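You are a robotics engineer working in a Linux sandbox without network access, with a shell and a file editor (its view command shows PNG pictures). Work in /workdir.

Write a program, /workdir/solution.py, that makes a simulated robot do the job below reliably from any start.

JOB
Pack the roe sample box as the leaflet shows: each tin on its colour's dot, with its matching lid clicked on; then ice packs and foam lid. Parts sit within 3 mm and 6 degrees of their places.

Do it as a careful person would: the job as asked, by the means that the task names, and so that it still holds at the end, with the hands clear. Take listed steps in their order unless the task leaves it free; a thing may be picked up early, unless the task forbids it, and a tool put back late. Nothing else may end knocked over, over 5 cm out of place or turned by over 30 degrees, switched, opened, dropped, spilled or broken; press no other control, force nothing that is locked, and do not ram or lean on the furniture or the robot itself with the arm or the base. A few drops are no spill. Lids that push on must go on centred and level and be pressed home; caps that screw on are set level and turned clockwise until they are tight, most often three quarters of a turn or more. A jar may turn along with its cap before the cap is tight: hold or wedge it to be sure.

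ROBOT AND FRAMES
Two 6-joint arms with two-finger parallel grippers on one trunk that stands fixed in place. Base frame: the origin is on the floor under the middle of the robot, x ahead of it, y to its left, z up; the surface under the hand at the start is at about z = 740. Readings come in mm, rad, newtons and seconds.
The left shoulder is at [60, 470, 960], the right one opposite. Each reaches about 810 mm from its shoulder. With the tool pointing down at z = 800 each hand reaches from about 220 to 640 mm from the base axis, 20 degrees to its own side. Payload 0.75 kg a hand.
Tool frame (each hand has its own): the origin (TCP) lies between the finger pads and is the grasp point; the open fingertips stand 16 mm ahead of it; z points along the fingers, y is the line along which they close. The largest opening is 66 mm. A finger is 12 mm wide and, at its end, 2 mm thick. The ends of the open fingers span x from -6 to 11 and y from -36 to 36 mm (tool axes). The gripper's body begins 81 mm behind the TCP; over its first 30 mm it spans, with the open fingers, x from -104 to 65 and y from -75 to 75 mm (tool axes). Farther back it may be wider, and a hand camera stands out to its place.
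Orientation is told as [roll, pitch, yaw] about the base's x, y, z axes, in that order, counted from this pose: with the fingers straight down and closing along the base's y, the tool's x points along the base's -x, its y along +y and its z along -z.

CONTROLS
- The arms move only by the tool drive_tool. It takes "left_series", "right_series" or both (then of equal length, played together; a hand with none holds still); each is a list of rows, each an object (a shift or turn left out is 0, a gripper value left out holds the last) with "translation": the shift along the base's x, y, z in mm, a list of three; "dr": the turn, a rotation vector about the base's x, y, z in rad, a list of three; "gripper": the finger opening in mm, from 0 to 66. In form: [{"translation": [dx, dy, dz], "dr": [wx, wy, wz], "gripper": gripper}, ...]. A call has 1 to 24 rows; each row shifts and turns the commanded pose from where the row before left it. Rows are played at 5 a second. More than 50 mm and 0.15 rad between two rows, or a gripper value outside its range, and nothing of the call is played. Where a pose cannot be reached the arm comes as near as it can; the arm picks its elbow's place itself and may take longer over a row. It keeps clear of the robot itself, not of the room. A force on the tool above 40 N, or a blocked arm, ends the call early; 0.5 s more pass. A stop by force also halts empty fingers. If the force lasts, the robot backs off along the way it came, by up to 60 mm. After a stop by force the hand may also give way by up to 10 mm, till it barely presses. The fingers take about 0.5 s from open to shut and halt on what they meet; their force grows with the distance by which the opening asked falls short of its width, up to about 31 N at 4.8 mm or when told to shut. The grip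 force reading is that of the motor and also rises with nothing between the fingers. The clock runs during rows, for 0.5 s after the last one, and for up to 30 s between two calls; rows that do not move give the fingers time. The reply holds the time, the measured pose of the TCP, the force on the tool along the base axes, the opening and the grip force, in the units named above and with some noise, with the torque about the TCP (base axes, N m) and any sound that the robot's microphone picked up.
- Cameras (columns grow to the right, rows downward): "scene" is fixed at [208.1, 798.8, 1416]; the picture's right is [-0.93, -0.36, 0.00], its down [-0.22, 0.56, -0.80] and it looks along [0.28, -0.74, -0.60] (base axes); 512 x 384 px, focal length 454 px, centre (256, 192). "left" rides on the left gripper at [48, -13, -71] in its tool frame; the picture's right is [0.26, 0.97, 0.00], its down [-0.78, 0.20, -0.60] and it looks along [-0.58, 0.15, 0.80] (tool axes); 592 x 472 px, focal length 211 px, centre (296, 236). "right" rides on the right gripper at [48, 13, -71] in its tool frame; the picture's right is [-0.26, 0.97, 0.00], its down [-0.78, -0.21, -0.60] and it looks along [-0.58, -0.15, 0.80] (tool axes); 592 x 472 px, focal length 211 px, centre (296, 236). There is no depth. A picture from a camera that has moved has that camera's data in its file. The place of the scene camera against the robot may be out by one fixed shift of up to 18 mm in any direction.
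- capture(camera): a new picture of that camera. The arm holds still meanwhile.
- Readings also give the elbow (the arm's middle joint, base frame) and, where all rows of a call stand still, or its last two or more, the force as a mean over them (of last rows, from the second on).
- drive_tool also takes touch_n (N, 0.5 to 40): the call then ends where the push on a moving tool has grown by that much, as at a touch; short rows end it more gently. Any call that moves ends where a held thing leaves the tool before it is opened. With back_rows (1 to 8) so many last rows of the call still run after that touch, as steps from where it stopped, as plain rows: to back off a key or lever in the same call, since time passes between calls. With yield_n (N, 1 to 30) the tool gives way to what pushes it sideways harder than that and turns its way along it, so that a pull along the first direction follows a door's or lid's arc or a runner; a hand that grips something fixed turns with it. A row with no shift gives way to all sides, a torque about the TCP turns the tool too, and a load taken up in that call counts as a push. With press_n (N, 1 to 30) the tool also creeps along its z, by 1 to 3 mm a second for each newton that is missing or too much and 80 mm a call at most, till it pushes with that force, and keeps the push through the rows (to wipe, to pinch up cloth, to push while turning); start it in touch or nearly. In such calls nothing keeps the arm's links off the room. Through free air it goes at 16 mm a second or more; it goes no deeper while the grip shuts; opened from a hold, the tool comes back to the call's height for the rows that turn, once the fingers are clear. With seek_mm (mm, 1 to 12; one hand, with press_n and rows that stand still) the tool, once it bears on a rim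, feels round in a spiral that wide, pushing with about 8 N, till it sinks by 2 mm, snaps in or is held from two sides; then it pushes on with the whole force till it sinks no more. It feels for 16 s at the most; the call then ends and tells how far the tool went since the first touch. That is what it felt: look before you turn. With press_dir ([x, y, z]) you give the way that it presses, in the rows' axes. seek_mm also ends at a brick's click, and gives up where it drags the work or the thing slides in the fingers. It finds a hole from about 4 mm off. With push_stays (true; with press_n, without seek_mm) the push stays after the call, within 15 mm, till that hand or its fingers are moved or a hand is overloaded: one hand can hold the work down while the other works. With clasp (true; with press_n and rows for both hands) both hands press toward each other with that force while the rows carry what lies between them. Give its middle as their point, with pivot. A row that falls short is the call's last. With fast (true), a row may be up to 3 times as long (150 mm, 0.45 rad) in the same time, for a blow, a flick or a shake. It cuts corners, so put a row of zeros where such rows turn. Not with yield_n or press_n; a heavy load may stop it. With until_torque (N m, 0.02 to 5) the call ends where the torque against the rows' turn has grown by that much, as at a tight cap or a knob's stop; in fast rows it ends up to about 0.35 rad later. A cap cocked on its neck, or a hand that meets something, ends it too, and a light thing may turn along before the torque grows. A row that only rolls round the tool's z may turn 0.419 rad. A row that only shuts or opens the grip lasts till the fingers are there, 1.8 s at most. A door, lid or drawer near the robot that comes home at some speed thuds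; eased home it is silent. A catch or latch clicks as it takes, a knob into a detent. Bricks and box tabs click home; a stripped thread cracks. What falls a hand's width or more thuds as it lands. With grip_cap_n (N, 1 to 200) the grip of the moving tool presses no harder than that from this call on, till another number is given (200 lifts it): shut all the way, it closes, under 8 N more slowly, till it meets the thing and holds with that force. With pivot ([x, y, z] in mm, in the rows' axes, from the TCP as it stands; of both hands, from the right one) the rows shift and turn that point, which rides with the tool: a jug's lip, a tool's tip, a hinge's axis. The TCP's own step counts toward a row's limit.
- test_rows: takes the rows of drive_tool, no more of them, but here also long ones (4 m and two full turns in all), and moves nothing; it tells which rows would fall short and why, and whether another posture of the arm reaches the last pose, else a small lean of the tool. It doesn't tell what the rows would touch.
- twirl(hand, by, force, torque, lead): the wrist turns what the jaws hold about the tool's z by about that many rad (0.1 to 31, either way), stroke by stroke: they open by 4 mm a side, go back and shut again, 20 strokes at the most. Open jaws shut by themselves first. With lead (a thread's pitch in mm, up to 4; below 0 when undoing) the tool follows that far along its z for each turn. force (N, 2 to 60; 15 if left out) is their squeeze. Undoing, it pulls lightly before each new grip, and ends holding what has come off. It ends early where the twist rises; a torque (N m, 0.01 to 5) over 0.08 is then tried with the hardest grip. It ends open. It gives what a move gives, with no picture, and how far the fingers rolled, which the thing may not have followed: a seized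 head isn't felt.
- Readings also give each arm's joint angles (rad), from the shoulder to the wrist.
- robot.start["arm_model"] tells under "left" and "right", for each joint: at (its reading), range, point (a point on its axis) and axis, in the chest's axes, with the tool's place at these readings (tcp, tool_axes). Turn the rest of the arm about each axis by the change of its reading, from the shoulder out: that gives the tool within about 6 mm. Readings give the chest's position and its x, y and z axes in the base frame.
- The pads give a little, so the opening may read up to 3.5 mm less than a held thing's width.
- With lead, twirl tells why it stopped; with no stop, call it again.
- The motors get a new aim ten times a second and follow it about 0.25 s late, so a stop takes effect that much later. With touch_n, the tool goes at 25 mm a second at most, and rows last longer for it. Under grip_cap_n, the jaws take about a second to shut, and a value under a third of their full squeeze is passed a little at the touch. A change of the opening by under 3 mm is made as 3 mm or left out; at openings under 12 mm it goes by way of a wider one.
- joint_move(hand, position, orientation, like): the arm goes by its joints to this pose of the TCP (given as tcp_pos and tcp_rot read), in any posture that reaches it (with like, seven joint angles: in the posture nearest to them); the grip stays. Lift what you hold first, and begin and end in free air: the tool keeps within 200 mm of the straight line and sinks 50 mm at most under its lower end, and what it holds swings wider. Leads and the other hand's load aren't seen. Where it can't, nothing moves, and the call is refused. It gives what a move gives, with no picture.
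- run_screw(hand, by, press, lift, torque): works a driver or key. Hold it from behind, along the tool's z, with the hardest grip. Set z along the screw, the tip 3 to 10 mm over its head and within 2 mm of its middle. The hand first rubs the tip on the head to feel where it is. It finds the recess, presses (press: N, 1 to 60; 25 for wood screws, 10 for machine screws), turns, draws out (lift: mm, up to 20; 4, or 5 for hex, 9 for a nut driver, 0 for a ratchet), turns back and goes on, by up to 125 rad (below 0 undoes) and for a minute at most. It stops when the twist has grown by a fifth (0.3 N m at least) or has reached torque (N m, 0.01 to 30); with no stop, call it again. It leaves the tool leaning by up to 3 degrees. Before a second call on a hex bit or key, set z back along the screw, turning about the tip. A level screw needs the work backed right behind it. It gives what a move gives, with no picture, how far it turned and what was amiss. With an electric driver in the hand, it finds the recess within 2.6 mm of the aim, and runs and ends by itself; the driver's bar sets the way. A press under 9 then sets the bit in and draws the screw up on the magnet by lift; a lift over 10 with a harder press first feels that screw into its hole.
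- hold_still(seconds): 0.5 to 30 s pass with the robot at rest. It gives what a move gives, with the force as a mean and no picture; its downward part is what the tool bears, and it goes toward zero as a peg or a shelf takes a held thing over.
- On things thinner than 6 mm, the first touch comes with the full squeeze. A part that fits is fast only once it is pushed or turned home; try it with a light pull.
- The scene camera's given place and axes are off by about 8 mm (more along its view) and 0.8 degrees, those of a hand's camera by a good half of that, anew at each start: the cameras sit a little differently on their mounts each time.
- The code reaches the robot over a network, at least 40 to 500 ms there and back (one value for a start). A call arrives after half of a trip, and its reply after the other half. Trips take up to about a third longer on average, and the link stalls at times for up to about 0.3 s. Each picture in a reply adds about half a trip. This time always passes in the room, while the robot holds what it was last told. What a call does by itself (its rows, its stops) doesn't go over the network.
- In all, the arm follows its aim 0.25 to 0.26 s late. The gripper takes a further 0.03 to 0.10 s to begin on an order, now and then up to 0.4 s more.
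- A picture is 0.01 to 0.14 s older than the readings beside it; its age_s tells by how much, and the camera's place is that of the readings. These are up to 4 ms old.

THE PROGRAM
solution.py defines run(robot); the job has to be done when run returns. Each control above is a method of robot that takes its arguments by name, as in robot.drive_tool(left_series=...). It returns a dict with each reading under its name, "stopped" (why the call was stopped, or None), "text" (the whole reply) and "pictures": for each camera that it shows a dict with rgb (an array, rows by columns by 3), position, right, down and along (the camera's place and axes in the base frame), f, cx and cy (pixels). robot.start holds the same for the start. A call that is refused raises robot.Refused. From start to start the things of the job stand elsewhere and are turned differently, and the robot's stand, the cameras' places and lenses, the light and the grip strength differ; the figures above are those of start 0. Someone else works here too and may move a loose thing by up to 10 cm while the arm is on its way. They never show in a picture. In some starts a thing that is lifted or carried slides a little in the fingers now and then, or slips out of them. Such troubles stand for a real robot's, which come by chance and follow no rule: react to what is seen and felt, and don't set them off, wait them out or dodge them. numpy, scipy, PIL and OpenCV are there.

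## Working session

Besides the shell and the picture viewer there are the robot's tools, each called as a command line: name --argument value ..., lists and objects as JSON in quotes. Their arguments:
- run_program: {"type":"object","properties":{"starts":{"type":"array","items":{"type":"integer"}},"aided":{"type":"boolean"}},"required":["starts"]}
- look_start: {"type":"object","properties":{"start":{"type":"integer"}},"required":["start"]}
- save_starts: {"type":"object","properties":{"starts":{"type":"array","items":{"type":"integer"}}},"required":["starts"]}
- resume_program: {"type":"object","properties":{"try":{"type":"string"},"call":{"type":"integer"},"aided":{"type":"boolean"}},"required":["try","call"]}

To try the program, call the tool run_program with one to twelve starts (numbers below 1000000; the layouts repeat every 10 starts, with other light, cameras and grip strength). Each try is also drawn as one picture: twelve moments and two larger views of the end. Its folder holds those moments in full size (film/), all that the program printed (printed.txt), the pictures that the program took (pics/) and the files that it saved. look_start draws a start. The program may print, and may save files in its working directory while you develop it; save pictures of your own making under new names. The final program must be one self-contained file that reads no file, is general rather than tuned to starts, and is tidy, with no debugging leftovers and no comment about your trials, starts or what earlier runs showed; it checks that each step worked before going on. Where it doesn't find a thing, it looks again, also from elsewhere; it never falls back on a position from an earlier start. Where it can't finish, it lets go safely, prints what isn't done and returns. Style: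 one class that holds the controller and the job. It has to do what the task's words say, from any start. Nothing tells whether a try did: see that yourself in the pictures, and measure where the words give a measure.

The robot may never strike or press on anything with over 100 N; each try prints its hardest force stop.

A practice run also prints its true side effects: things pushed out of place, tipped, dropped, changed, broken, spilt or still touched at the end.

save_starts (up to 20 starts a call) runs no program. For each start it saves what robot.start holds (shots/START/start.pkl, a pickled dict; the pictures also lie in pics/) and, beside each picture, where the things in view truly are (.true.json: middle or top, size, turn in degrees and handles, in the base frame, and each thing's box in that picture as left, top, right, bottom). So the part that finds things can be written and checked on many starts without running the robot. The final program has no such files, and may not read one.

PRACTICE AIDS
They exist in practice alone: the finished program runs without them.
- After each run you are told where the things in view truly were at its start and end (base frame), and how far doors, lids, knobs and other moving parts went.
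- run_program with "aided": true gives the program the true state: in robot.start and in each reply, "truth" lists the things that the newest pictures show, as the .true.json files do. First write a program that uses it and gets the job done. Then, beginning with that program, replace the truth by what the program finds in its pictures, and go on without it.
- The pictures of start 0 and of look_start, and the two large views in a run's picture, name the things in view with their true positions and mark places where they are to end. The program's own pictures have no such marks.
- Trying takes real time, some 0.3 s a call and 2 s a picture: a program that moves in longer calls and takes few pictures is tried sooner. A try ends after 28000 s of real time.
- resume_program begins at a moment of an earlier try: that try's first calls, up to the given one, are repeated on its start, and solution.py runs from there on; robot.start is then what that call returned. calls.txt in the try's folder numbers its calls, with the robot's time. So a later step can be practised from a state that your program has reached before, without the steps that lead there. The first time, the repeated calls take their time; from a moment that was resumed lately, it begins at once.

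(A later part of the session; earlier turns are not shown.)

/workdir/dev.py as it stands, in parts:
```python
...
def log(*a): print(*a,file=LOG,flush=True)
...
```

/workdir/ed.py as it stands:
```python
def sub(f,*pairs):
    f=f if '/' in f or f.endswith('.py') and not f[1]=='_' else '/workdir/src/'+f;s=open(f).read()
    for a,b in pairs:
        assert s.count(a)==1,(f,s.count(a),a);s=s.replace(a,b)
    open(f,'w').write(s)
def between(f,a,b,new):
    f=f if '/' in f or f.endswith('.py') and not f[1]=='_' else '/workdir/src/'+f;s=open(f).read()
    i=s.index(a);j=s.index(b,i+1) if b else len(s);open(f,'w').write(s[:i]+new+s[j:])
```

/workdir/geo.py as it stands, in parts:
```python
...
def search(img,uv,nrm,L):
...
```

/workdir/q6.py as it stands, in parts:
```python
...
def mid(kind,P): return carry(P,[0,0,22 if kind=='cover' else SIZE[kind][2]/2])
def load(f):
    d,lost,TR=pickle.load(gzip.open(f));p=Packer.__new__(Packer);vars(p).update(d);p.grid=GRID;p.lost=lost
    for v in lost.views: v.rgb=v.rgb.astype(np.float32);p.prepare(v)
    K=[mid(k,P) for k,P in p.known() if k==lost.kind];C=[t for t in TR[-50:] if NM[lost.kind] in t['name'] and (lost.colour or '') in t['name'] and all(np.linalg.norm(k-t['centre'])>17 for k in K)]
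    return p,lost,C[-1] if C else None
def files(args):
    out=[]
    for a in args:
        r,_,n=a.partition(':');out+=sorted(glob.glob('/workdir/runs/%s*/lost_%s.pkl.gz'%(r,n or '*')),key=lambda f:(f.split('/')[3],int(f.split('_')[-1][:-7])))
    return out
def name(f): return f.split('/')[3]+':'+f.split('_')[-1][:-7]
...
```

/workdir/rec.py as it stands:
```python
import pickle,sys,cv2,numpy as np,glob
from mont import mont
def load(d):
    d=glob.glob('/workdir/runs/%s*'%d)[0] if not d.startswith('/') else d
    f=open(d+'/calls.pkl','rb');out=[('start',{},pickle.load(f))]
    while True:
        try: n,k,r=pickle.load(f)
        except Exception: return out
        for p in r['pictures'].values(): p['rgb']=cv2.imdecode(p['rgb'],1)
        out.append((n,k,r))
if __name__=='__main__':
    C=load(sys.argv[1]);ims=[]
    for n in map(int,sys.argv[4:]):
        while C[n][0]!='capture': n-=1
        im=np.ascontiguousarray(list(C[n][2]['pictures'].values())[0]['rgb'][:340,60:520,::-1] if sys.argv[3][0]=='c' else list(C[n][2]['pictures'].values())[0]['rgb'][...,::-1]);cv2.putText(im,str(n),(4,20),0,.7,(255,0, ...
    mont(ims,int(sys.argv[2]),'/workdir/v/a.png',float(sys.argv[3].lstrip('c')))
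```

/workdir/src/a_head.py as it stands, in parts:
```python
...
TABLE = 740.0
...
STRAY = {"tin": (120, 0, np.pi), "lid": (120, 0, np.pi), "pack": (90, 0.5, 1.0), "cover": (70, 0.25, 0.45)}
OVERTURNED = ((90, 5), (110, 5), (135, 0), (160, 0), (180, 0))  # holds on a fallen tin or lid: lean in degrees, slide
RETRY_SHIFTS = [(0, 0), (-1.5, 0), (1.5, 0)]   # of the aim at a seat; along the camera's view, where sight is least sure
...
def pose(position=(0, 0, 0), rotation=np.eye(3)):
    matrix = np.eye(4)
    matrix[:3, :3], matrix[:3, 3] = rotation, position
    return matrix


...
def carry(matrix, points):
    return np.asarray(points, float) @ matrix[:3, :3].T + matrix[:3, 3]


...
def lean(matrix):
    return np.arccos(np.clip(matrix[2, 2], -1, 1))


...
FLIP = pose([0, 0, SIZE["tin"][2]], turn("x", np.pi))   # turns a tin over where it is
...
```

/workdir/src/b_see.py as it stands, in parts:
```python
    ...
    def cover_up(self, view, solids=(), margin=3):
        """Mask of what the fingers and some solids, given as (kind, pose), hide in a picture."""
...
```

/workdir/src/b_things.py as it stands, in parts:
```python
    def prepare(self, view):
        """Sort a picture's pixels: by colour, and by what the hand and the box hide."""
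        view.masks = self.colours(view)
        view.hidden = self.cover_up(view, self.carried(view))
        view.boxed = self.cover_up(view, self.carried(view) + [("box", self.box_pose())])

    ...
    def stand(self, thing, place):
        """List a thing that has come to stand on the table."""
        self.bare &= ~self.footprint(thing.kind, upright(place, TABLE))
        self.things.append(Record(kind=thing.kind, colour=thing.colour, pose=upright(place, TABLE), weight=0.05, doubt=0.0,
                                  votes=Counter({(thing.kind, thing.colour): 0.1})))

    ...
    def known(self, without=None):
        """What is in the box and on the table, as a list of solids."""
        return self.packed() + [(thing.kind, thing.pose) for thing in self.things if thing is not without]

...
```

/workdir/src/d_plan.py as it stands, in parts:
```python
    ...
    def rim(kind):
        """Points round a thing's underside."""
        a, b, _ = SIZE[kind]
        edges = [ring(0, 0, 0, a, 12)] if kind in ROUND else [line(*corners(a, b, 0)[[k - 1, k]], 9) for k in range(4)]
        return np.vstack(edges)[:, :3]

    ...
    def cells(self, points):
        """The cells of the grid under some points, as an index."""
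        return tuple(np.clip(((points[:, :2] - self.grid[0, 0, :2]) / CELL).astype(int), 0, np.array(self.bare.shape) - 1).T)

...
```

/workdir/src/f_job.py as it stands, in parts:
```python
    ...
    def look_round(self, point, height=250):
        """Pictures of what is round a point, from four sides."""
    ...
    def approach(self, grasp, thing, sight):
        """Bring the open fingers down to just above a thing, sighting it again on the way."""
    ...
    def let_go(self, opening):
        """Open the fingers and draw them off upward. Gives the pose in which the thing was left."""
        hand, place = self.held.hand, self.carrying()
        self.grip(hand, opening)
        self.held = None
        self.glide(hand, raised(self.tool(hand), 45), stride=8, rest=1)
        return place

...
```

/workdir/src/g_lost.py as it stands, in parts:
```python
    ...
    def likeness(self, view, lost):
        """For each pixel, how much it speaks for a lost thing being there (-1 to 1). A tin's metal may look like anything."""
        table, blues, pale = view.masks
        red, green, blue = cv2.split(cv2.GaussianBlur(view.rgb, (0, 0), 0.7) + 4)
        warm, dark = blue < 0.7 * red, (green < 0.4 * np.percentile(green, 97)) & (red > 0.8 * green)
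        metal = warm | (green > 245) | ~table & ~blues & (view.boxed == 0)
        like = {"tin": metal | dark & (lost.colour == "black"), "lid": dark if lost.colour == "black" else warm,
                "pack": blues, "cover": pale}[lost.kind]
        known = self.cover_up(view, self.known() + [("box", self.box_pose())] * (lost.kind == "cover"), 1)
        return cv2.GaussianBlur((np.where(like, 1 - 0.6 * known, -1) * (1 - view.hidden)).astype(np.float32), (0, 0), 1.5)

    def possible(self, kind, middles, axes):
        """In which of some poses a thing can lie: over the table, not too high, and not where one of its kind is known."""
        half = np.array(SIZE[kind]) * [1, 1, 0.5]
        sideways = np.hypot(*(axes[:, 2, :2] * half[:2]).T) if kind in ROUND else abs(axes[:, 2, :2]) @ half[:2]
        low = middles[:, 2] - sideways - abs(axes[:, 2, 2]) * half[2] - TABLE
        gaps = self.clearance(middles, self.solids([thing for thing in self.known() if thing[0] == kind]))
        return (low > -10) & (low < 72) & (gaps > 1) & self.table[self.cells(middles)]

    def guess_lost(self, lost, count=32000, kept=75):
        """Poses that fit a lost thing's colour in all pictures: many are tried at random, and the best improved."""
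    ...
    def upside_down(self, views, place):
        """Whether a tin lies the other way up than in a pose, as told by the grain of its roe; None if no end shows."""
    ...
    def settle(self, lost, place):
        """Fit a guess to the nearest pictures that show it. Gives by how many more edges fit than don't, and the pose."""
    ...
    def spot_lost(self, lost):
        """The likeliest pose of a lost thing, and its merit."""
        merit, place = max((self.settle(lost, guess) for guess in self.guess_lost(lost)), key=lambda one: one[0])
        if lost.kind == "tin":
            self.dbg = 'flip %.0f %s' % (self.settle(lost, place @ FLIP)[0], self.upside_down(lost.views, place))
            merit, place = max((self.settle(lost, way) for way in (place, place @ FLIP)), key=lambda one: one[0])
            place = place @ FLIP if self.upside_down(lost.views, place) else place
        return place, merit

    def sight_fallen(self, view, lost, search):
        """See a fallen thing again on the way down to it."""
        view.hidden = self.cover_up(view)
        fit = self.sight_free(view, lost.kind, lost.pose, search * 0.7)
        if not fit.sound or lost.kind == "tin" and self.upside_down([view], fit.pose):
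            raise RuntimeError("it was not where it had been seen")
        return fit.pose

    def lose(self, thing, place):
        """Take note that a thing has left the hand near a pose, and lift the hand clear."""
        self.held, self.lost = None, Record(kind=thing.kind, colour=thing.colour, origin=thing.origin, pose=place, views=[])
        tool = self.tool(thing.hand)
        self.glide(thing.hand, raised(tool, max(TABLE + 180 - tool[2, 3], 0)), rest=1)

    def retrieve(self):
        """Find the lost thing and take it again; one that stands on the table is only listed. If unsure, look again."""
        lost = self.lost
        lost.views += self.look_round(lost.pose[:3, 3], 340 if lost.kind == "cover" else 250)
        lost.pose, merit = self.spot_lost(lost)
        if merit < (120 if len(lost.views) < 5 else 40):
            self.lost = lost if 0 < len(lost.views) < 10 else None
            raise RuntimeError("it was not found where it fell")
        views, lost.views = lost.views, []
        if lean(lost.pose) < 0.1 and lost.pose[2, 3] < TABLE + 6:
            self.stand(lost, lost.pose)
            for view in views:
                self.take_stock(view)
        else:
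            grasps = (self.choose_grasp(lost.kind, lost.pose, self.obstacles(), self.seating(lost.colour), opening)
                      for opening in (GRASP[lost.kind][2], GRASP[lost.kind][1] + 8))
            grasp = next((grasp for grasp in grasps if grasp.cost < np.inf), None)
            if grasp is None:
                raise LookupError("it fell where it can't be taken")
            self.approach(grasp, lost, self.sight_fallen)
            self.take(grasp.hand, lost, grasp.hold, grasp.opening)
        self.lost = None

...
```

View /workdir/v/a.png

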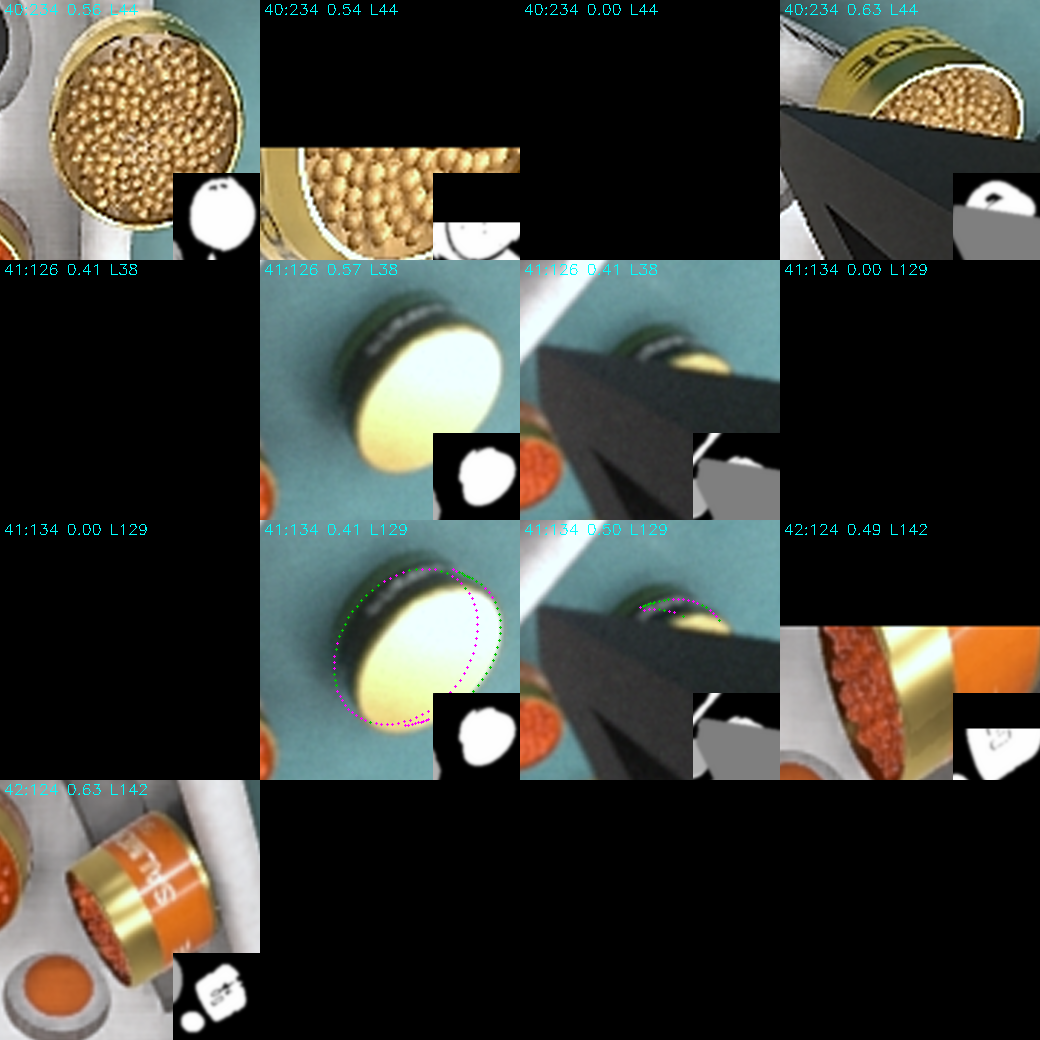

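```bash
cd /workdir && export OMP_NUM_THREADS=1 && cat > q9.py <<'E'
from q6 import *
for f in files(sys.argv[1:]):
    p,lost,t=load(f);G=p.guess_lost(lost);c=np.array(t['centre']);print(name(f),c,lost.pose[:3,3],p.possible(lost.kind,c[None],np.eye(3)[None]))
    M=np.array([mid(lost.kind,g) for g in G]);seen=[]
    for k,m in enumerate(M):
        if all(np.linalg.norm(m-s)>35 for s in seen): seen.append(m);print('  ',k,m.round(),(np.linalg.norm(M-m,axis=1)<35).sum(),'TRUE' if np.linalg.norm(m-c)<35 else '')
    d=np.linalg.norm(M-c,axis=1)
    for k in np.argsort(d)[:4]:
        m,P=p.settle(lost,G[k]);print('     near',k,d[k].round(),np.degrees(lean(G[k])).round(),'->',round(m),mid(lost.kind,P).round(),np.degrees(lean(P)).round())
E
python3 q9.py 023_start40:234 023_start41:126 023_start41:134 023_start42:124
```

```text
023_start40:234 [404. -92. 819.] [ 452.98 -156.04  829.01] [ True]
   0 [712. -23. 759.] 12 
   4 [686. -64. 780.] 23 
   6 [701. -92. 764.] 11 
   14 [696.  12. 777.] 3 
   20 [676.  31. 799.] 9 
   22 [ 490. -134.  768.] 19 
   28 [668.  -5. 802.] 4 
   31 [ 674. -119.  789.] 5 
   44 [401. -90. 807.] 9 TRUE
     near 64 8.0 155.0 -> 7 [403. -82. 810.] 162.0
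     near 53 11.0 163.0 -> 3 [403. -82. 812.] 163.0
     near 52 12.0 162.0 -> 47 [403. -92. 825.] 159.0
     near 44 13.0 20.0 -> 18 [402. -84. 812.] 21.0
023_start41:126 [446. 101. 757.] [486.79 -20.86 828.91] [ True]
   0 [ 676. -182.  763.] 8 
   1 [606. -43. 818.] 22 
   5 [636. -33. 788.] 37 
   14 [ 649. -172.  790.] 11 
   23 [817. 190. 813.] 1 
   26 [502. -67. 769.] 8 
   66 [490. -95. 794.] 4 
   74 [ 612. -162.  822.] 2 
     near 73 172.0 57.0 -> -103 [502. -61. 768.] 57.0
     near 67 175.0 59.0 -> -68 [502. -64. 768.] 59.0
     near 48 175.0 105.0 -> -87 [506. -63. 767.] 105.0
     near 62 178.0 105.0 -> -80 [500. -68. 771.] 105.0
023_start41:134 [446. 101. 757.] [533.61 -80.81 752.96] [ True]
   0 [647. -31. 775.] 31 
   25 [ 668. -122.  764.] 27 
   35 [ 680. -195.  761.] 5 
   41 [440. 111. 755.] 2 TRUE
   53 [681. -20. 785.] 23 
   57 [640. -67. 798.] 9 
   68 [ 649. -121.  797.] 21 
     near 45 10.0 123.0 -> -35 [442. 106. 762.] 127.0
     near 41 12.0 87.0 -> -202 [440. 111. 755.] 87.0
     near 3 240.0 130.0 -> -124 [650. -29. 769.] 132.0
     near 1 241.0 48.0 -> -150 [645. -30. 774.] 48.0
023_start42:124 [545.  73. 786.] [573.96   7.71 829.86] [ True]
   0 [554.  72. 768.] 8 TRUE
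   5 [735.   4. 780.] 21 
   8 [757.  40. 767.] 6 
   20 [706.  11. 805.] 15 
   23 [710. -67. 790.] 20 
   32 [734. -37. 774.] 11 
   35 [757. -14. 759.] 4 
   40 [732. -86. 769.] 7 
   41 [703. -24. 802.] 20 
   42 [713.  54. 805.] 7 
   68 [ 706. -106.  789.] 8 
   70 [ 733. -125.  763.] 2 
   71 [680. -48. 818.] 11 
     near 61 8.0 94.0 -> -2 [545.  77. 784.] 87.0
     near 6 10.0 30.0 -> -1 [548.  79. 783.] 25.0
     near 3 16.0 154.0 -> -30 [546.  75. 784.] 150.0
     near 2 18.0 78.0 -> -78 [554.  74. 770.] 78.0
```

```bash
cd /workdir && export OMP_NUM_THREADS=1 && cat > /tmp/e.py <<'E'
from ed import *
sub('g_lost.py',
('''        """For each pixel, how much it speaks for a lost thing being there (-1 to 1). A tin's metal may look like anything."""
''','''        """For each pixel, how much it speaks for a lost thing being there (-1 to 1).

        A tin's metal may look like anything, so what counts most is what shows on the box or where the table was bare.
        """
'''),
('''        return cv2.GaussianBlur((np.where(like, 1 - 0.6 * known, -1) * (1 - view.hidden)).astype(np.float32), (0, 0), 1.5)
''','''        pixels = np.dstack(np.indices(known.shape)[::-1]).reshape(-1, 2)
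        rays = np.c_[(pixels - view.centre) / view.f, np.ones(len(pixels))] @ view.camera[:3, :3].T
        ground = view.camera[:3, 3] + rays * (TABLE - view.camera[2, 3]) / np.minimum(rays[:, 2:], -0.01)
        familiar = (self.bare & self.table)[self.cells(ground)].reshape(known.shape) | (view.boxed > 0)
        signs = np.where(like, np.where(familiar, 1 - 0.6 * known, 0.1), -1) * (1 - view.hidden)
        return cv2.GaussianBlur(signs.astype(np.float32), (0, 0), 1.5)
'''))
E
PYTHONPATH=/workdir python3 /tmp/e.py && python3 q6.py 023_start40 023_start41 023_start42 023_start44 023_start45 023_start43:101 023_start43:152 023_start43:205 023_start43:229 023_start43:249
```

```text
start40:130 tin orange v4 tilt 0 d 3 ok e 4 a 2 m 322 flip 322 False 5s
start40:234 tin yellow v4 tilt 0 d 81 ok e 4 a 1 m 82 flip 80 False 5s
start40:287 tin black v4 tilt 180 d 128 ok e 3 a -7 m 101 flip 101 False 5s
start40:297 tin black v8 tilt 180 d 356 WRONG e 302 a -174 m 0 flip 0 False 7s
start40:306 tin black v12 tilt 180 d 344 ok e 5 a -7 m 267 flip 267 False 8s
start41:126 tin black v3 tilt 180 d 129 WRONG e 215 a -17 m -28 flip -32 False 5s
start41:134 tin black v7 tilt 180 d 202 ok e 8 a -4 m 296 flip 246 True 7s
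start42:124 tin orange v2 tilt 64 d 71 ok e 4 a 1 m 161 flip 84 None 3s
start42:128 tin orange v4 tilt 64 d 14 ok e 5 a 1 m 380 flip 166 None 6s
start42:152 tin orange v4 tilt 0 d 8 ok e 8 a 2 m 216 flip 216 True 4s
start42:201 tin black v2 tilt 0 d 70 ok e 5 a 1 m 215 flip 215 True 3s
start42:256 tin yellow v4 tilt 0 d 3 ok e 5 a 3 m 184 flip 180 False 4s
start42:349 tin yellow v4 tilt 0 d 75 ok e 5 a 5 m 129 flip 115 False 5s
start42:402 tin black v2 tilt 0 d 58 WRONG e 9 a 17 m 122 flip 113 True 3s
start42:480 lid orange v4 tilt 0 d 0 ok e 4 a 2 m 462  6s
start42:579 lid orange v4 tilt 0 d 76 ok e 4 a 3 m 272  4s
start42:793 pack None v4 tilt 0 d 46 ok e 3 a 0 m 171  8s
start42:849 pack None v4 tilt 90 d 77 WRONG e 17 a -55 m 32  6s
start42:857 pack None v8 tilt 90 d 120 WRONG e 135 a -87 m 31  11s
start42:941 cover None v4 tilt 5 d 74 ok e 3 a -0 m 432  5s
start44:105 tin yellow v4 tilt 0 d 7 ok e 9 a 5 m 175 flip 175 False 5s
start44:242 tin black v2 tilt 0 d 6 ok e 3 a 1 m 197 flip 195 False 3s
start44:369 tin black v4 tilt 0 d 63 ok e 5 a 2 m 229 flip 210 False 5s
start44:421 lid black v4 tilt 0 d 2 ok e 3 a 3 m 485  4s
start44:429 lid black v8 tilt 0 d 105 ok e 4 a 3 m 494  5s
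start45:184 tin yellow v4 tilt 180 d 114 ok e 10 a -2 m 191 flip 186 False 5s
start43:101 tin orange v4 tilt 0 d 84 ok e 4 a 1 m 253 flip 253 False 5s
start43:152 tin orange v4 tilt 0 d 77 ok e 4 a 1 m 333 flip 327 False 4s
start43:205 tin black v4 tilt 180 d 147 ok e 9 a -3 m 244 flip 240 False 5s
start43:229 tin black v4 tilt 90 d 37 ok e 6 a 0 m 205 flip 35 None 5s
start43:249 tin black v4 tilt 88 d 52 ok e 4 a 1 m 353 flip 109 None 4s
```

```bash
cd /workdir && export OMP_NUM_THREADS=1 && cat > /tmp/e.py <<'E'
from ed import *
sub('g_lost.py',
('''            self.dbg = 'flip %.0f %s' % (self.settle(lost, place @ FLIP)[0], self.upside_down(lost.views, place))
''',''),
('''        """See a fallen thing again on the way down to it."""
        view.hidden = self.cover_up(view)
''','''        """See a fallen thing again on the way down to it. The picture is kept, should the way prove to be wrong."""
        self.prepare(view)
        lost.views = [view]
'''),
('''        self.held, self.lost = None, Record(kind=thing.kind, colour=thing.colour, origin=thing.origin, pose=place, views=[])
''','''        self.held = None
        self.lost = Record(kind=thing.kind, colour=thing.colour, origin=thing.origin, pose=place, views=[], misses=0)
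'''),
('''        lost.views += self.look_round(lost.pose[:3, 3], 340 if lost.kind == "cover" else 250)
        lost.pose, merit = self.spot_lost(lost)
        if merit < (120 if len(lost.views) < 5 else 40):
            self.lost = lost if 0 < len(lost.views) < 10 else None
            raise RuntimeError("it was not found where it fell")
        views, lost.views = lost.views, []
        if lean(lost.pose) < 0.1 and lost.pose[2, 3] < TABLE + 6:
            self.stand(lost, lost.pose)
            for view in views:
''','''        height, least = SEARCHES[lost.misses]
        lost.views += self.look_round(lost.pose[:3, 3], height + 70 * (lost.kind == "cover"))
        place, merit = self.spot_lost(lost)
        if merit > SEARCHES[-1][1]:
            lost.pose = place
        if merit < least:
            lost.misses += 1
            self.lost = lost if lost.misses < len(SEARCHES) else None
            raise RuntimeError("it was not found where it fell")
        if carry(place, self.rim(lost.kind))[:, 2].max() < TABLE + 7:
            self.stand(lost, place)
            for view in lost.views:
'''),
('''            self.approach(grasp, lost, self.sight_fallen)
''','''            self.approach(grasp, lost, self.sight_fallen)
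            lost.views, lost.misses = [], 0
'''))
sub('a_head.py',
('''OVERTURNED = (''','''SEARCHES = ((260, 150), (330, 90), (210, 60))  # for a dropped thing: the camera's height, and the least merit of a find
OVERTURNED = ('''))
E
PYTHONPATH=/workdir python3 /tmp/e.py; grep -n "cover" runs/021_start21/log.txt | head -5; awk '/choose_thing cover/{f=1} f' runs/021_start21/log.txt | head -90 | cut -c1-190
```

```text
412:651   choose_thing cover None [ 446. -587.] right cost 1.6 tilt 10
413:659   learn cover 1.00/92/0.50 sur 0.5 step [ 1.1  0.8 -0.5 -0.   0.  -0.1]
414:661   learn cover 1.00/86/0.47 sur 0.4 step [ 0.3 -0.   0.3 -0.   0.1 -0. ]
415:664   learn cover 1.00/74/0.40 sur 0.3 step [ 0.1  0.   0.2 -0.   0.   0. ]
418:668 insert cover [0. 0.] right
651   choose_thing cover None [ 446. -587.] right cost 1.6 tilt 10
659   learn cover 1.00/92/0.50 sur 0.5 step [ 1.1  0.8 -0.5 -0.   0.  -0.1]
661   learn cover 1.00/86/0.47 sur 0.4 step [ 0.3 -0.   0.3 -0.   0.1 -0. ]
664   learn cover 1.00/74/0.40 sur 0.3 step [ 0.1  0.   0.2 -0.   0.   0. ]
667   lower True [ 0.1 -0.2 -0.1  0.1 -0.1  0.2] F[ 3. -0.  4.] op56.0  
668   pick held [ 4.3 -0.  44.2] op 25.2
668 insert cover [0. 0.] right
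670   align False box 0.00/0 cont 0.00/0 held 0.94/51 rel(rad,tan,z) [-2.7 17.3 50.2] lean 0.3 yaw -0.0 inhand [ 3.6 -0.2 45.4] 
672   align False box 0.00/0 cont 0.00/0 held 0.94/51 rel(rad,tan,z) [ 3.7  4.9 37.1] lean 0.3 yaw -0.2 inhand [ 3.2 -0.2 45.5] 
673   sink [ 4.6  1.5  3.9  0.3 -0.9 -0.2] F[4. 3. 3.] op25.2  
674   sink [-0.6  0.2 -1.6  0.1 -0.6  0. ] F[5. 4. 2.] op25.2  
675   sink [-0.6 -0.   1.2  0.1 -0.7  0.1] F[4. 2. 3.] op25.2  
676   align False box 0.00/0 cont 0.00/0 held 0.94/51 rel(rad,tan,z) [-0.3  3.7 19.2] lean 0.7 yaw 0.2 inhand [ 2.8 -0.2 45.6] 
677   sink [ 0.8  0.7  2.3  0.2 -0.8  0.2] F[0. 1. 4.] op25.2  
678   sink [ 0.6  0.3  0.4  0.3 -0.9  0.4] F[2. 2. 4.] op25.2  
679   sink [-0.4 -0.3 -0.9  0.3 -0.9  0.3] F[2. 2. 5.] op25.2  
680   align False box 0.00/0 cont 0.00/0 held 0.96/52 rel(rad,tan,z) [-0.5  1.   6.7] lean 0.8 yaw 0.3 inhand [ 1.6 -0.2 45.9] 
681   sink [ 0.1  1.2  1.1  0.2 -0.9  0.2] F[-2. -0.  6.] op25.2  
682   sink [ 0.2  0.1  1.5  0.3 -0.9  0. ] F[ 0. -0.  7.] op25.2  
682   insert True
685   sight_seated box 0.00/0 top 1.00/78 [ 2.5 -0.3  2.4  0.2 -1.4  0.1] 
687   sight_seated box 0.00/0 top 1.00/85 [ 2.5 -0.1  2.1  0.2 -1.3  0.2] 
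689   sight_seated box 0.00/0 top 1.00/90 [ 2.4 -0.2  2.1  0.1 -1.4  0.1] 
694   lower True [-0.   0.2  0.5  0.1  0.2  0.3] F[-14.  -8.   2.] op55.2  
695 recover RuntimeError('it did not sit well')
695 insert cover [0. 0.] right
697   align False box 0.00/0 cont 0.00/0 held 0.94/51 rel(rad,tan,z) [-0.3 15.7 50. ] lean 1.3 yaw -0.1 inhand [ 2.2 -0.3 46.4] 
699   align False box 0.00/0 cont 0.00/0 held 0.94/51 rel(rad,tan,z) [ 0.8  7.4 38.4] lean 0.3 yaw -0.6 inhand [ 1.4 -0.3 46.6] 
701   align False box 0.00/0 cont 0.00/0 held 0.94/51 rel(rad,tan,z) [ 1.   8.4 37.8] lean 0.2 yaw 0.1 inhand [ 1.  -0.3 46.7] 
702   sink [ 1.1  1.8  2.5  0.  -0.3  0.2] F[1. 1. 5.] op25.2  
703   sink [ 0.5  0.5 -0.5  0.1 -0.4  0.3] F[1. 2. 4.] op25.2  
704   sink [ 0.7 -0.4  0.5  0.1 -0.5  0.3] F[3. 2. 4.] op25.2  
705   align False box 0.00/0 cont 0.00/0 held 0.93/50 rel(rad,tan,z) [ 0.4  3.  18.1] lean 0.4 yaw 0.4 inhand [ 0.3 -0.2 46.9] 
706   sink [-0.5  0.8  0.9  0.1 -0.5  0.4] F[3. 1. 4.] op25.2  
707   sink [-0.3 -0.6  0.1  0.1 -0.3  0.5] F[3. 2. 5.] op25.2  
708   sink [-0.7 -0.1 -0.7 -0.1 -0.2  0.5] F[1. 0. 4.] op25.2  
709   align False box 0.00/0 cont 0.00/0 held 0.93/50 rel(rad,tan,z) [-0.8  1.1  7.1] lean 0.2 yaw 0.5 inhand [-0.6 -0.2 47.2] 
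710   sink [ 0.5  0.8  1.4 -0.1 -0.3  0.6] F[-2.  1.  6.] op25.2  
711   sink [ 0.3  0.2  1.7 -0.  -0.3  0. ] F[-3. -2.  6.] op25.2  
711   insert True
714   sight_seated box 0.00/0 top 1.00/79 [ 2.3  0.5  2.2  0.2 -1.4  0.4] 
716   sight_seated box 0.00/0 top 1.00/87 [ 2.6  0.7  2.4  0.2 -1.4  0.4] 
718   sight_seated box 0.00/0 top 1.00/90 [ 2.3  0.9  2.3  0.1 -1.4  0.4] 
723   lower True [ 0.2  0.  -0.3 -0.4  0.2  0.2] F[-12.  -9.   1.] op55.2  
724 recover RuntimeError('it did not sit well')
724 insert cover [0. 0.] right
726   align False box 0.00/0 cont 0.00/0 held 0.91/50 rel(rad,tan,z) [ 1.  15.3 50.2] lean 1.5 yaw -0.5 inhand [ 0.4 -0.5 46.8] 
728   align False box 0.00/0 cont 0.00/0 held 0.94/51 rel(rad,tan,z) [ 1.1  6.9 38.2] lean 0.5 yaw -0.3 inhand [-0.2 -0.5 46.9] 
730   align False box 0.00/0 cont 0.00/0 held 0.94/51 rel(rad,tan,z) [ 1.2  8.1 37.7] lean 0.1 yaw -0.1 inhand [-0.6 -0.5 47. ] 
731   sink [ 1.9  3.3  5.   0.2 -0.4  0.2] F[2. 0. 3.] op25.2  
732   sink [-1.   0.6 -0.9 -0.  -0.4  0.5] F[3. 2. 4.] op25.2  
733   sink [ 0.5 -0.9  0.6  0.  -0.4  0.4] F[3. 2. 5.] op25.2  
734   align False box 0.00/0 cont 0.00/0 held 0.94/51 rel(rad,tan,z) [ 0.4  2.9 18.5] lean 0.4 yaw 0.5 inhand [-1.6 -0.5 47.3] 
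735   sink [ 0.5  0.1  1.  -0.1 -0.4  0.6] F[3. 2. 5.] op25.2  
736   sink [ 0.   1.  -0.7 -0.1 -0.4  0.6] F[3. 2. 4.] op25.2  
737   sink [-0.9 -0.3 -0.5 -0.1 -0.4  0.6] F[3. 1. 4.] op25.2  
738   align False box 0.00/0 cont 0.00/0 held 0.96/51 rel(rad,tan,z) [-1.   0.6  7.2] lean 0.4 yaw 0.6 inhand [-2.2 -0.4 47.5] 
739   sink [-0.2 -0.1  1.1 -0.3 -0.3  0.6] F[-2. -0.  4.] op25.2  
740   sink [ 0.3  0.5  1.4 -0.1 -0.4 -0. ] F[4. 3. 6.] op25.2  
740   insert True
743   sight_seated box 0.00/0 top 1.00/77 [ 3.3  0.5  2.6  0.1 -1.5  0.5] 
745   sight_seated box 0.00/0 top 1.00/86 [ 3.1  0.7  2.4  0.2 -1.5  0.5] 
747   sight_seated box 0.00/0 top 1.00/92 [ 3.5  0.6  2.2  0.1 -1.4  0.5] 
752   lower True [ 0.3  0.   0.5  0.1 -0.9  0.2] F[3. 2. 5.] op55.2  
753 recover RuntimeError('it did not sit well')
753 insert cover [0. 0.] right
755   align False box 0.00/0 cont 0.00/0 held 0.87/46 rel(rad,tan,z) [ 3.3 16.8 52.6] lean 1.5 yaw -0.6 inhand [-5.3 -0.4 45.3] 
757   align False box 0.00/0 cont 0.00/0 held 0.94/50 rel(rad,tan,z) [ 2.8  6.6 40.8] lean 0.4 yaw -0.5 inhand [-5.6 -0.6 45.2] 
759   align False box 0.00/0 cont 0.00/0 held 0.89/48 rel(rad,tan,z) [ 0.8  8.4 36.8] lean 0.1 yaw -0.4 inhand [-5.5 -0.8 45.1] 
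761   align False box 0.00/0 cont 0.00/0 held 0.87/47 rel(rad,tan,z) [ 0.9  9.2 36.1] lean 0.2 yaw 0.0 inhand [-5.5 -0.8 45.1] 
762   sink [ 0.8  2.9  2.9  0.4 -0.3  0.4] F[-2. -1.  2.] op25.2  
763   sink [ 1.3  0.2  1.6  0.4 -0.7  0.5] F[3. 2. 4.] op25.2  
764   sink [-0.1 -0.2 -0.8  0.4 -0.6  0.6] F[2. 2. 4.] op25.2  
765   align False box 0.00/0 cont 0.00/0 held 0.89/48 rel(rad,tan,z) [-0.1  2.6 16.8] lean 0.6 yaw 0.6 inhand [-5.5 -0.8 45.1] 
766   sink [-0.4  0.5 -0.5  0.3 -0.4  0.6] F[0. 1. 4.] op25.2  
767   sink [-0.1  0.4  1.   0.4 -0.5  0.7] F[2. 2. 5.] op25.2  
768   sink [ 0.5  0.   0.3  0.4 -0.6  0.7] F[3. 2. 4.] op25.2  
769   align False box 0.00/0 cont 0.00/0 held 0.94/51 rel(rad,tan,z) [-0.  -0.4  7.9] lean 0.7 yaw 0.7 inhand [-5.5 -0.8 45.1] 
770   sink [ 0.7  0.4  1.8  0.5 -0.7  0.4] F[2. 1. 6.] op25.2  
771   sink [ 0.5  0.2  2.2  0.7 -0.8 -0. ] F[ 2.  2. 10.] op25.2  
771   insert True
774   sight_seated box 0.00/0 top 1.00/77 [ 2.8  1.   2.6  0.2 -1.3  0.6] 
776   sight_seated box 0.00/0 top 1.00/86 [ 2.6  0.9  2.5  0.2 -1.4  0.6] 
778   sight_seated box 0.00/0 top 1.00/91 [ 2.7  1.   2.4  0.1 -1.4  0.6] 
783   lower True [ 0.3 -1.4 -0.5 -0.1  0.2  0.2] F[-13.  -7.   2.] op55.2  
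784 recover RuntimeError('it did not sit well')
784 insert cover [0. 0.] right
786   align False box 0.00/0 cont 0.00/0 held 0.79/42 rel(rad,tan,z) [ 0.9 16.9 50.6] lean 1.6 yaw -0.3 inhand [-6.3 -0.6 44.6] 
788   align False box 0.00/0 cont 0.00/0 held 0.87/46 rel(rad,tan,z) [ 2.6  5.4 39.8] lean 0.9 yaw -1.1 inhand [-6.8 -0.9 44.9] 
790   align False box 0.00/0 cont 0.00/0 held 0.89/47 rel(rad,tan,z) [ 1.1  8.5 35.4] lean 0.1 yaw -0.4 inhand [-7.2 -1.1 45. ] 
```

```bash
cd /workdir && export OMP_NUM_THREADS=1 && cat u3.py && python3 u3.py 021_start21 664 670 680 685 && ls -la v/*.png | head
```

```text
from u2 import *
def show(R,n,kinds):
    im=None
    for kind in kinds:
        try: v,o=R.get(n,kind)
        except ValueError: continue
        if im is None: im=np.ascontiguousarray(np.clip(v.rgb[...,::-1],0,255).astype(np.uint8));cv2.putText(im,str(n),(4,20),0,.7,(255,0,255),2)
        if hasattr(o,'pixels'):
            for p,k in zip(o.pixels,o.good): cv2.circle(im,tuple(p.round().astype(int).tolist()),2 if kind=='box' else 1,(0,200,0) if k else (0,0,255),-1)
    return im
if __name__=='__main__':
    ims=[];R=None
    for a in sys.argv[1:]:
        if '_' in a: R=Run(a)
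        else:
            n=max(f[0] for f in R.fits if f[0]<=int(a));ims.append(show(R,n,{f[1] for f in R.fits if f[0]==n}))
    mont(ims,2,'v/a.png',1)
-rw-r--r-- 1 agent agent 1671576 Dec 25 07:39 v/a.png
-rw-r--r-- 1 agent agent 2291373 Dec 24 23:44 v/h0.png
-rw-r--r-- 1 agent agent 2394898 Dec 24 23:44 v/h1.png
-rw-r--r-- 1 agent agent 1227934 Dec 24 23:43 v/leaf.png
-rw-r--r-- 1 agent agent 3295643 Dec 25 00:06 v/m.png
-rw-r--r-- 1 agent agent   29958 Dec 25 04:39 v/map_0.png
-rw-r--r-- 1 agent agent   33651 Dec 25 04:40 v/map_1.png
-rw-r--r-- 1 agent agent   27370 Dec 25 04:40 v/map_2.png
-rw-r--r-- 1 agent agent   30224 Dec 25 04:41 v/map_3.png
-rw-r--r-- 1 agent agent   23493 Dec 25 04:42 v/map_4.png
```

View /workdir/v/a.png

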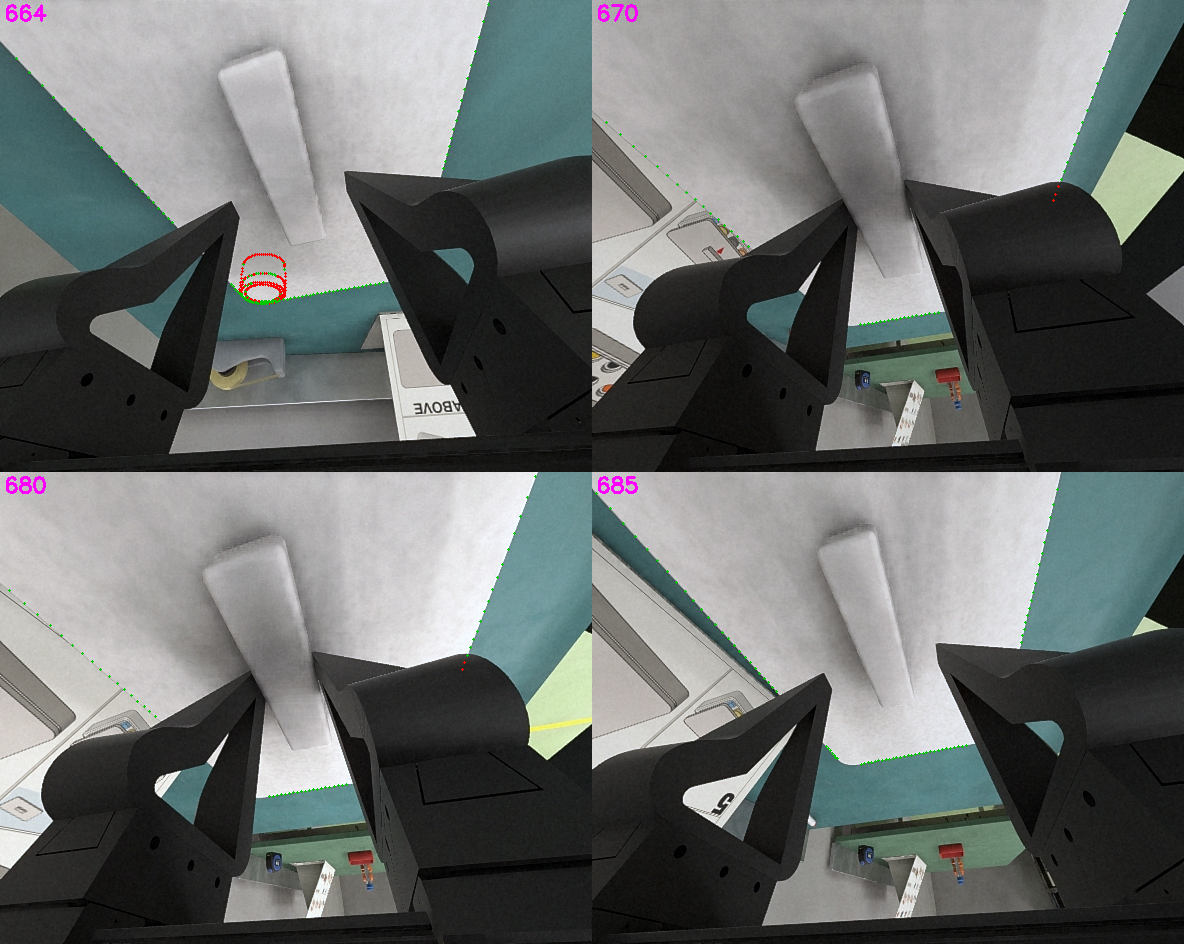

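```bash
cd /workdir && export OMP_NUM_THREADS=1 && cat u2.py | head -30; cat > /tmp/d.py <<'E'
import glob,re,numpy as np
def vec(s): return np.array([float(x) for x in s.split()])
for f in sorted(glob.glob('/workdir/runs/0[12]*/log.txt')):
    if int(f.split('/')[3][:3])<18: continue
    out={};take=None;L=open(f).read().split('\n');kind=None;rows=[]
    for l in L:
        m=re.search(r'pick held \[(.*?)\]',l)
        if m: take=vec(m[1]);seq=[]
        m=re.search(r'insert (\w+) \[',l)
        if m: kind=m[1]
        m=re.search(r'inhand \[(.*?)\]',l)
        if m and take is not None: seq.append(vec(m[1]))
        m=re.search(r'sight_seated .* top \S+ \[(.*?)\]',l)
        if m and take is not None and seq:
            out.setdefault(kind,[]).append((seq[0]-take,seq[-1]-seq[0],vec(m[1])));take=None
    s=f.split('/')[3]
    for k in ('tin','lid','pack'):
        if k in out: s+=' %s %.1f/%.1f'%(k,np.mean([o[0][0] for o in out[k]]),np.mean([o[1][0] for o in out[k]]))
    if 'cover' in out: o=out['cover'][0];s+=' cover first %s drift %s found %s'%(o[0].round(1),o[1].round(1),o[2][[0,1,2,4]])
    print(s)
E
python3 /tmp/d.py
```

```text
from t5 import *
from rec import load
class Run:
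    def __init__(s,d):
        s.C=load(d)
        try: s.fits,s.mount,s.balance=pickle.load(open('/workdir/v/fits_%s.pkl'%d,'rb'))
        except FileNotFoundError:
            f=open(glob.glob('/workdir/runs/%s*'%d)[0]+'/fits.pkl','rb');s.fits=[]
            while True:
                try: e=pickle.load(f)
                except Exception: break
                s.fits.append(e[:4]);s.mount,s.balance=e[4:6]
        s.p=Packer(Record(start=s.C[0][2]));s.p.mount=s.mount;s.p.balance=s.balance
    def get(s,n,kind):
        F=[f for f in s.fits if f[0]==n and f[1]==kind];f=max(F,key=lambda f:f[3]['count'])
        v=Record(**f[2]);v.backdrop=None;v.rgb=s.C[n][2]['pictures'][v.hand]['rgb'].astype(np.float32)*s.balance[v.hand];return v,Record(**f[3])
def draw(view,o,size=150,scale=4,dots=True):
    im=np.clip(view.rgb[...,::-1],0,255).astype(np.uint8)
    c=(o.pixels.min(0)+o.pixels.max(0))/2
    x0,y0=(c-size/2).astype(int);M=np.array([[scale,0,-scale*x0+(scale-1)/2],[0,scale,-scale*y0+(scale-1)/2]],float)
    im=cv2.warpAffine(im,M,(int(size*scale),)*2,flags=cv2.INTER_CUBIC)
    if dots:
      for p,k in zip(o.pixels,o.good): cv2.circle(im,tuple((M@np.r_[p,1]).round().astype(int).tolist()),1,(0,255,0) if k else (0,0,255),-1)
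    return im
019_start1 cover first [0. 0. 0.] drift [0. 0. 0.] found [-0.7  2.  -0.5  0.1]
019_start2 cover first [0. 0. 0.] drift [0. 0. 0.] found [ 1.   0.1 -0.6 -0.2]
019_start5 cover first [0. 0. 0.] drift [0. 0. 0.] found [ 0.1  1.2 -0.7 -0. ]
019_start9 cover first [0. 0. 0.] drift [0. 0. 0.] found [ 0.4 -0.  -0.6  0. ]
020_start3 pack -0.3/-0.1
021_start20 tin -0.4/0.6 lid 0.4/0.0 pack -0.1/0.2 cover first [-0.8 -0.2  0.4] drift [-1.1 -0.1  0.5] found [-0.7 -0.5 -1.   0. ]
021_start21 tin -0.9/0.0 lid -0.9/-0.0 pack -0.6/-0.1 cover first [-0.7 -0.2  1.2] drift [-2.   0.   0.5] found [ 2.5 -0.3  2.4 -1.4]
021_start22 tin -0.0/0.4 lid -0.8/-0.2 pack -1.2/-0.7 cover first [-1.3 -0.1  1.4] drift [0. 0. 0.] found [ 0.2  0.7 -1.2  0.1]
021_start23 tin -0.0/0.3 lid -0.9/-0.0 pack -0.6/0.3 cover first [-0.7 -0.2  0.8] drift [ 0.  -0.1  0. ] found [ 0.1 -1.2 -0.9 -0.2]
021_start24 tin -0.2/0.3 lid -0.8/-0.0 pack -0.8/0.3
021_start25 tin -0.2/0.5 lid -0.2/0.1 pack -1.5/0.3 cover first [-0.4 -0.1  0.6] drift [-1.4  0.1  0.6] found [-0.2  1.1 -0.4  0. ]
021_start26 tin 0.0/-0.3 lid -0.2/0.1 pack -0.3/-0.1 cover first [-0.2  0.1  0.4] drift [-0.7  0.   0.3] found [-0.5  0.4 -0.9  0.1]
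021_start27 tin 0.2/0.3 lid -0.3/-0.2 pack 0.1/0.0 cover first [-1.  -0.4  1.3] drift [0.  0.1 0. ] found [ 0.4 -0.7 -0.9 -0.3]
021_start28 tin -0.2/0.1 lid -0.1/0.0 pack -0.6/0.0 cover first [-0.8 -0.2  1.3] drift [0.  0.  0.1] found [ 0.1  1.  -1.1 -0. ]
021_start29 tin 0.1/0.1 lid -0.2/-0.1 pack -0.2/0.3 cover first [-4.2 -0.2  2.7] drift [ 0.7 -0.2 -0.4] found [ 3.8  0.5  2.5 -1.3]
022_start30 tin -0.6/0.2
022_start31 tin 0.1/0.5 lid -0.3/0.1 pack -0.1/0.0
022_start32 tin 0.2/-0.3 lid -0.2/-0.0
022_start33 tin -0.2/-0.2 lid -0.9/-1.9
022_start34 tin 0.4/0.2 lid -0.1/0.0 pack -0.1/-0.2
022_start37 tin -0.6/0.4 lid -0.4/0.2 pack -0.5/0.2
023_start40 tin 0.8/0.7
023_start41 tin -1.0/-0.1
023_start42 tin -0.3/0.1 lid -1.0/-0.0 pack -2.1/-0.2
023_start43 tin 0.7/0.2
023_start44 tin -0.0/0.4
023_start45 tin 0.2/0.2
```

```bash
cd /workdir && cat > /tmp/d.py <<'E'
import glob,re,numpy as np
def vec(s): return np.array([float(x) for x in s.split()])
n=0
for f in sorted(glob.glob('/workdir/runs/0[012]*/log.txt')):
    take=None;L=open(f).read().split('\n');kind=None;tilt=None
    for l in L:
        m=re.search(r'choose_thing .* tilt (\d+)',l)
        if m: tilt=m[1]
        m=re.search(r'pick held \[(.*?)\]',l)
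        if m: take=vec(m[1]);n+=1
        if 'recover' in l: take=None
        m=re.search(r'insert (\w+) \[',l)
        if m: kind=m[1]
        m=re.search(r'inhand \[(.*?)\]',l)
        if m and take is not None:
            d=vec(m[1])-take;take=vec(m[1])
            if np.linalg.norm(d)>3.2: print(f.split('/')[3],kind,'tilt',tilt,d.round(1),l[:130])
print(n)
E
python3 /tmp/d.py | head -50; grep -n -B3 -A3 "slipped\|left the tool" runs/021_start24/log.txt | cut -c1-220 | head -20
```

```text
011_start4 lid tilt 0 [-9.3 -1.3  7.6] 330   align True box 0.93/112 held 0.79/56 rel(rad,tan,z) [10.3 -3.1 13.7] lean 7.9 yaw -59.6 inhand [-8.  -1.2 29.6] est-true [ 8
011_start8 tin tilt 10 [ 4.  -0.2 -2.8] 355   align True box 0.94/269 held 0.79/74 rel(rad,tan,z) [  4.3 -15.4  60.5] lean 0.7 yaw -59.7 inhand [ 8.6 -0.2 35.3] est-true 
015_start7 tin tilt 50 [ 0.6 -0.6 -4. ] 183   align True box 0.94/84 held 0.71/69 rel(rad,tan,z) [ 0.9  5.8 25.9] lean 0.9 yaw -14.4 inhand [17.7 -0.  25.1] est-true [0.2
016_start1 cover tilt 10 [-10.   -0.5   6.5] 751   align False box 0.00/0 cont 0.00/0 held 0.96/26 rel(rad,tan,z) [ 6.1 20.1 49.4] lean 0.6 yaw -0.1 inhand [-5.9 -0.5 51.2] es
016_start2 cover tilt 40 [-5.6 -0.4  7. ] 694   align False box 0.00/0 cont 0.00/0 held 0.96/27 rel(rad,tan,z) [ 0.9 14.5 45.5] lean 1.8 yaw 0.0 inhand [-24.1  -0.4  43.2] 
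016_start5 cover tilt 20 [-0.7  0.1 -3.6] 751   align False box 0.00/0 cont 0.00/0 held 0.83/25 rel(rad,tan,z) [ 0.8 14.6 59.3] lean 1.1 yaw 0.5 inhand [ 9.6  0.1 40.4] est
021_start20 tin tilt 45 [ 2.1  0.1 -2.7] 165   align True box 0.83/134 cont 0.00/0 held 0.93/93 rel(rad,tan,z) [-1.4  1.7 13. ] lean 0.6 yaw 44.8 inhand [15.   0.1 27.3] 
021_start28 pack tilt 0 [0.  0.  5.6] 695   align True box 0.88/23 cont 0.80/140 held 0.92/70 rel(rad,tan,z) [ 5.4 13.3 54.3] lean 1.4 yaw -0.0 inhand [-1.  -0.  51.4] 
021_start29 cover tilt 20 [-4.2 -0.2  2.7] 770   align False box 0.00/0 cont 0.00/0 held 0.96/49 rel(rad,tan,z) [ 2.1 17.1 50.3] lean 0.5 yaw 0.1 inhand [ 6.1 -0.2 45.6] 
022_start30 tin tilt 10 [-1.1  0.6 -5.8] 265   align True box 0.68/244 cont 0.68/27 held 0.55/47 rel(rad,tan,z) [12.9 -7.4 44.4] lean 15.9 yaw -60.0 inhand [ 2.3  0.2 28.8
022_start33 tin tilt 40 [ 1.5  0.2 -3.3] 232   align True box 0.72/183 cont 0.69/9 held 0.76/82 rel(rad,tan,z) [ 8.6 -7.2 43.1] lean 9.3 yaw 31.5 inhand [16.   0.  28.5] e
022_start37 pack tilt 20 [-7.9  0.4  1.6] 674   align True box 0.68/131 cont 0.63/67 held 0.76/62 rel(rad,tan,z) [ 9.3 -8.8 44.2] lean 14.6 yaw -1.0 inhand [ 2.1  0.2 46. ]
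022_start37 pack tilt 20 [-5.4  0.   0.5] 676   align True box 0.70/154 cont 0.65/66 held 0.86/69 rel(rad,tan,z) [ 8.1 -6.5 48.1] lean 9.8 yaw -0.5 inhand [-3.3  0.2 46.5] 
586
141-278   lower True [-0.6  0.4  0.   0.2 -0.1  0.1] F[2. 3. 5.] op65.9  
142-279   pick held [-0.1 -0.  37.6] op 44.5
143-279 insert tin [  0. -35.] right
144:280 insert RAISED RuntimeError('it slipped out of the fingers')
145:280 recover RuntimeError('it slipped out of the fingers')
146-280 look_round [366.67 -94.89 740.  ]
147-286 pick 
148-286   choose_thing tin black [288. -28.] right cost 1.4 tilt 0
--
421-675   lower True [-1.1  0.4 -0.4  0.2 -0.1 -0.1] F[0. 0. 5.] op56.1  
422-676   pick held [-3.   0.  45.1] op 25.2
423-676 insert cover [0. 0.] right
424:678 insert RAISED RuntimeError('it slipped out of the fingers')
425:678 recover RuntimeError('it slipped out of the fingers')
426-678 look_round [ 504.54 -420.47  740.  ]
427-684 pick 
428-684 survey (1.0,)
```

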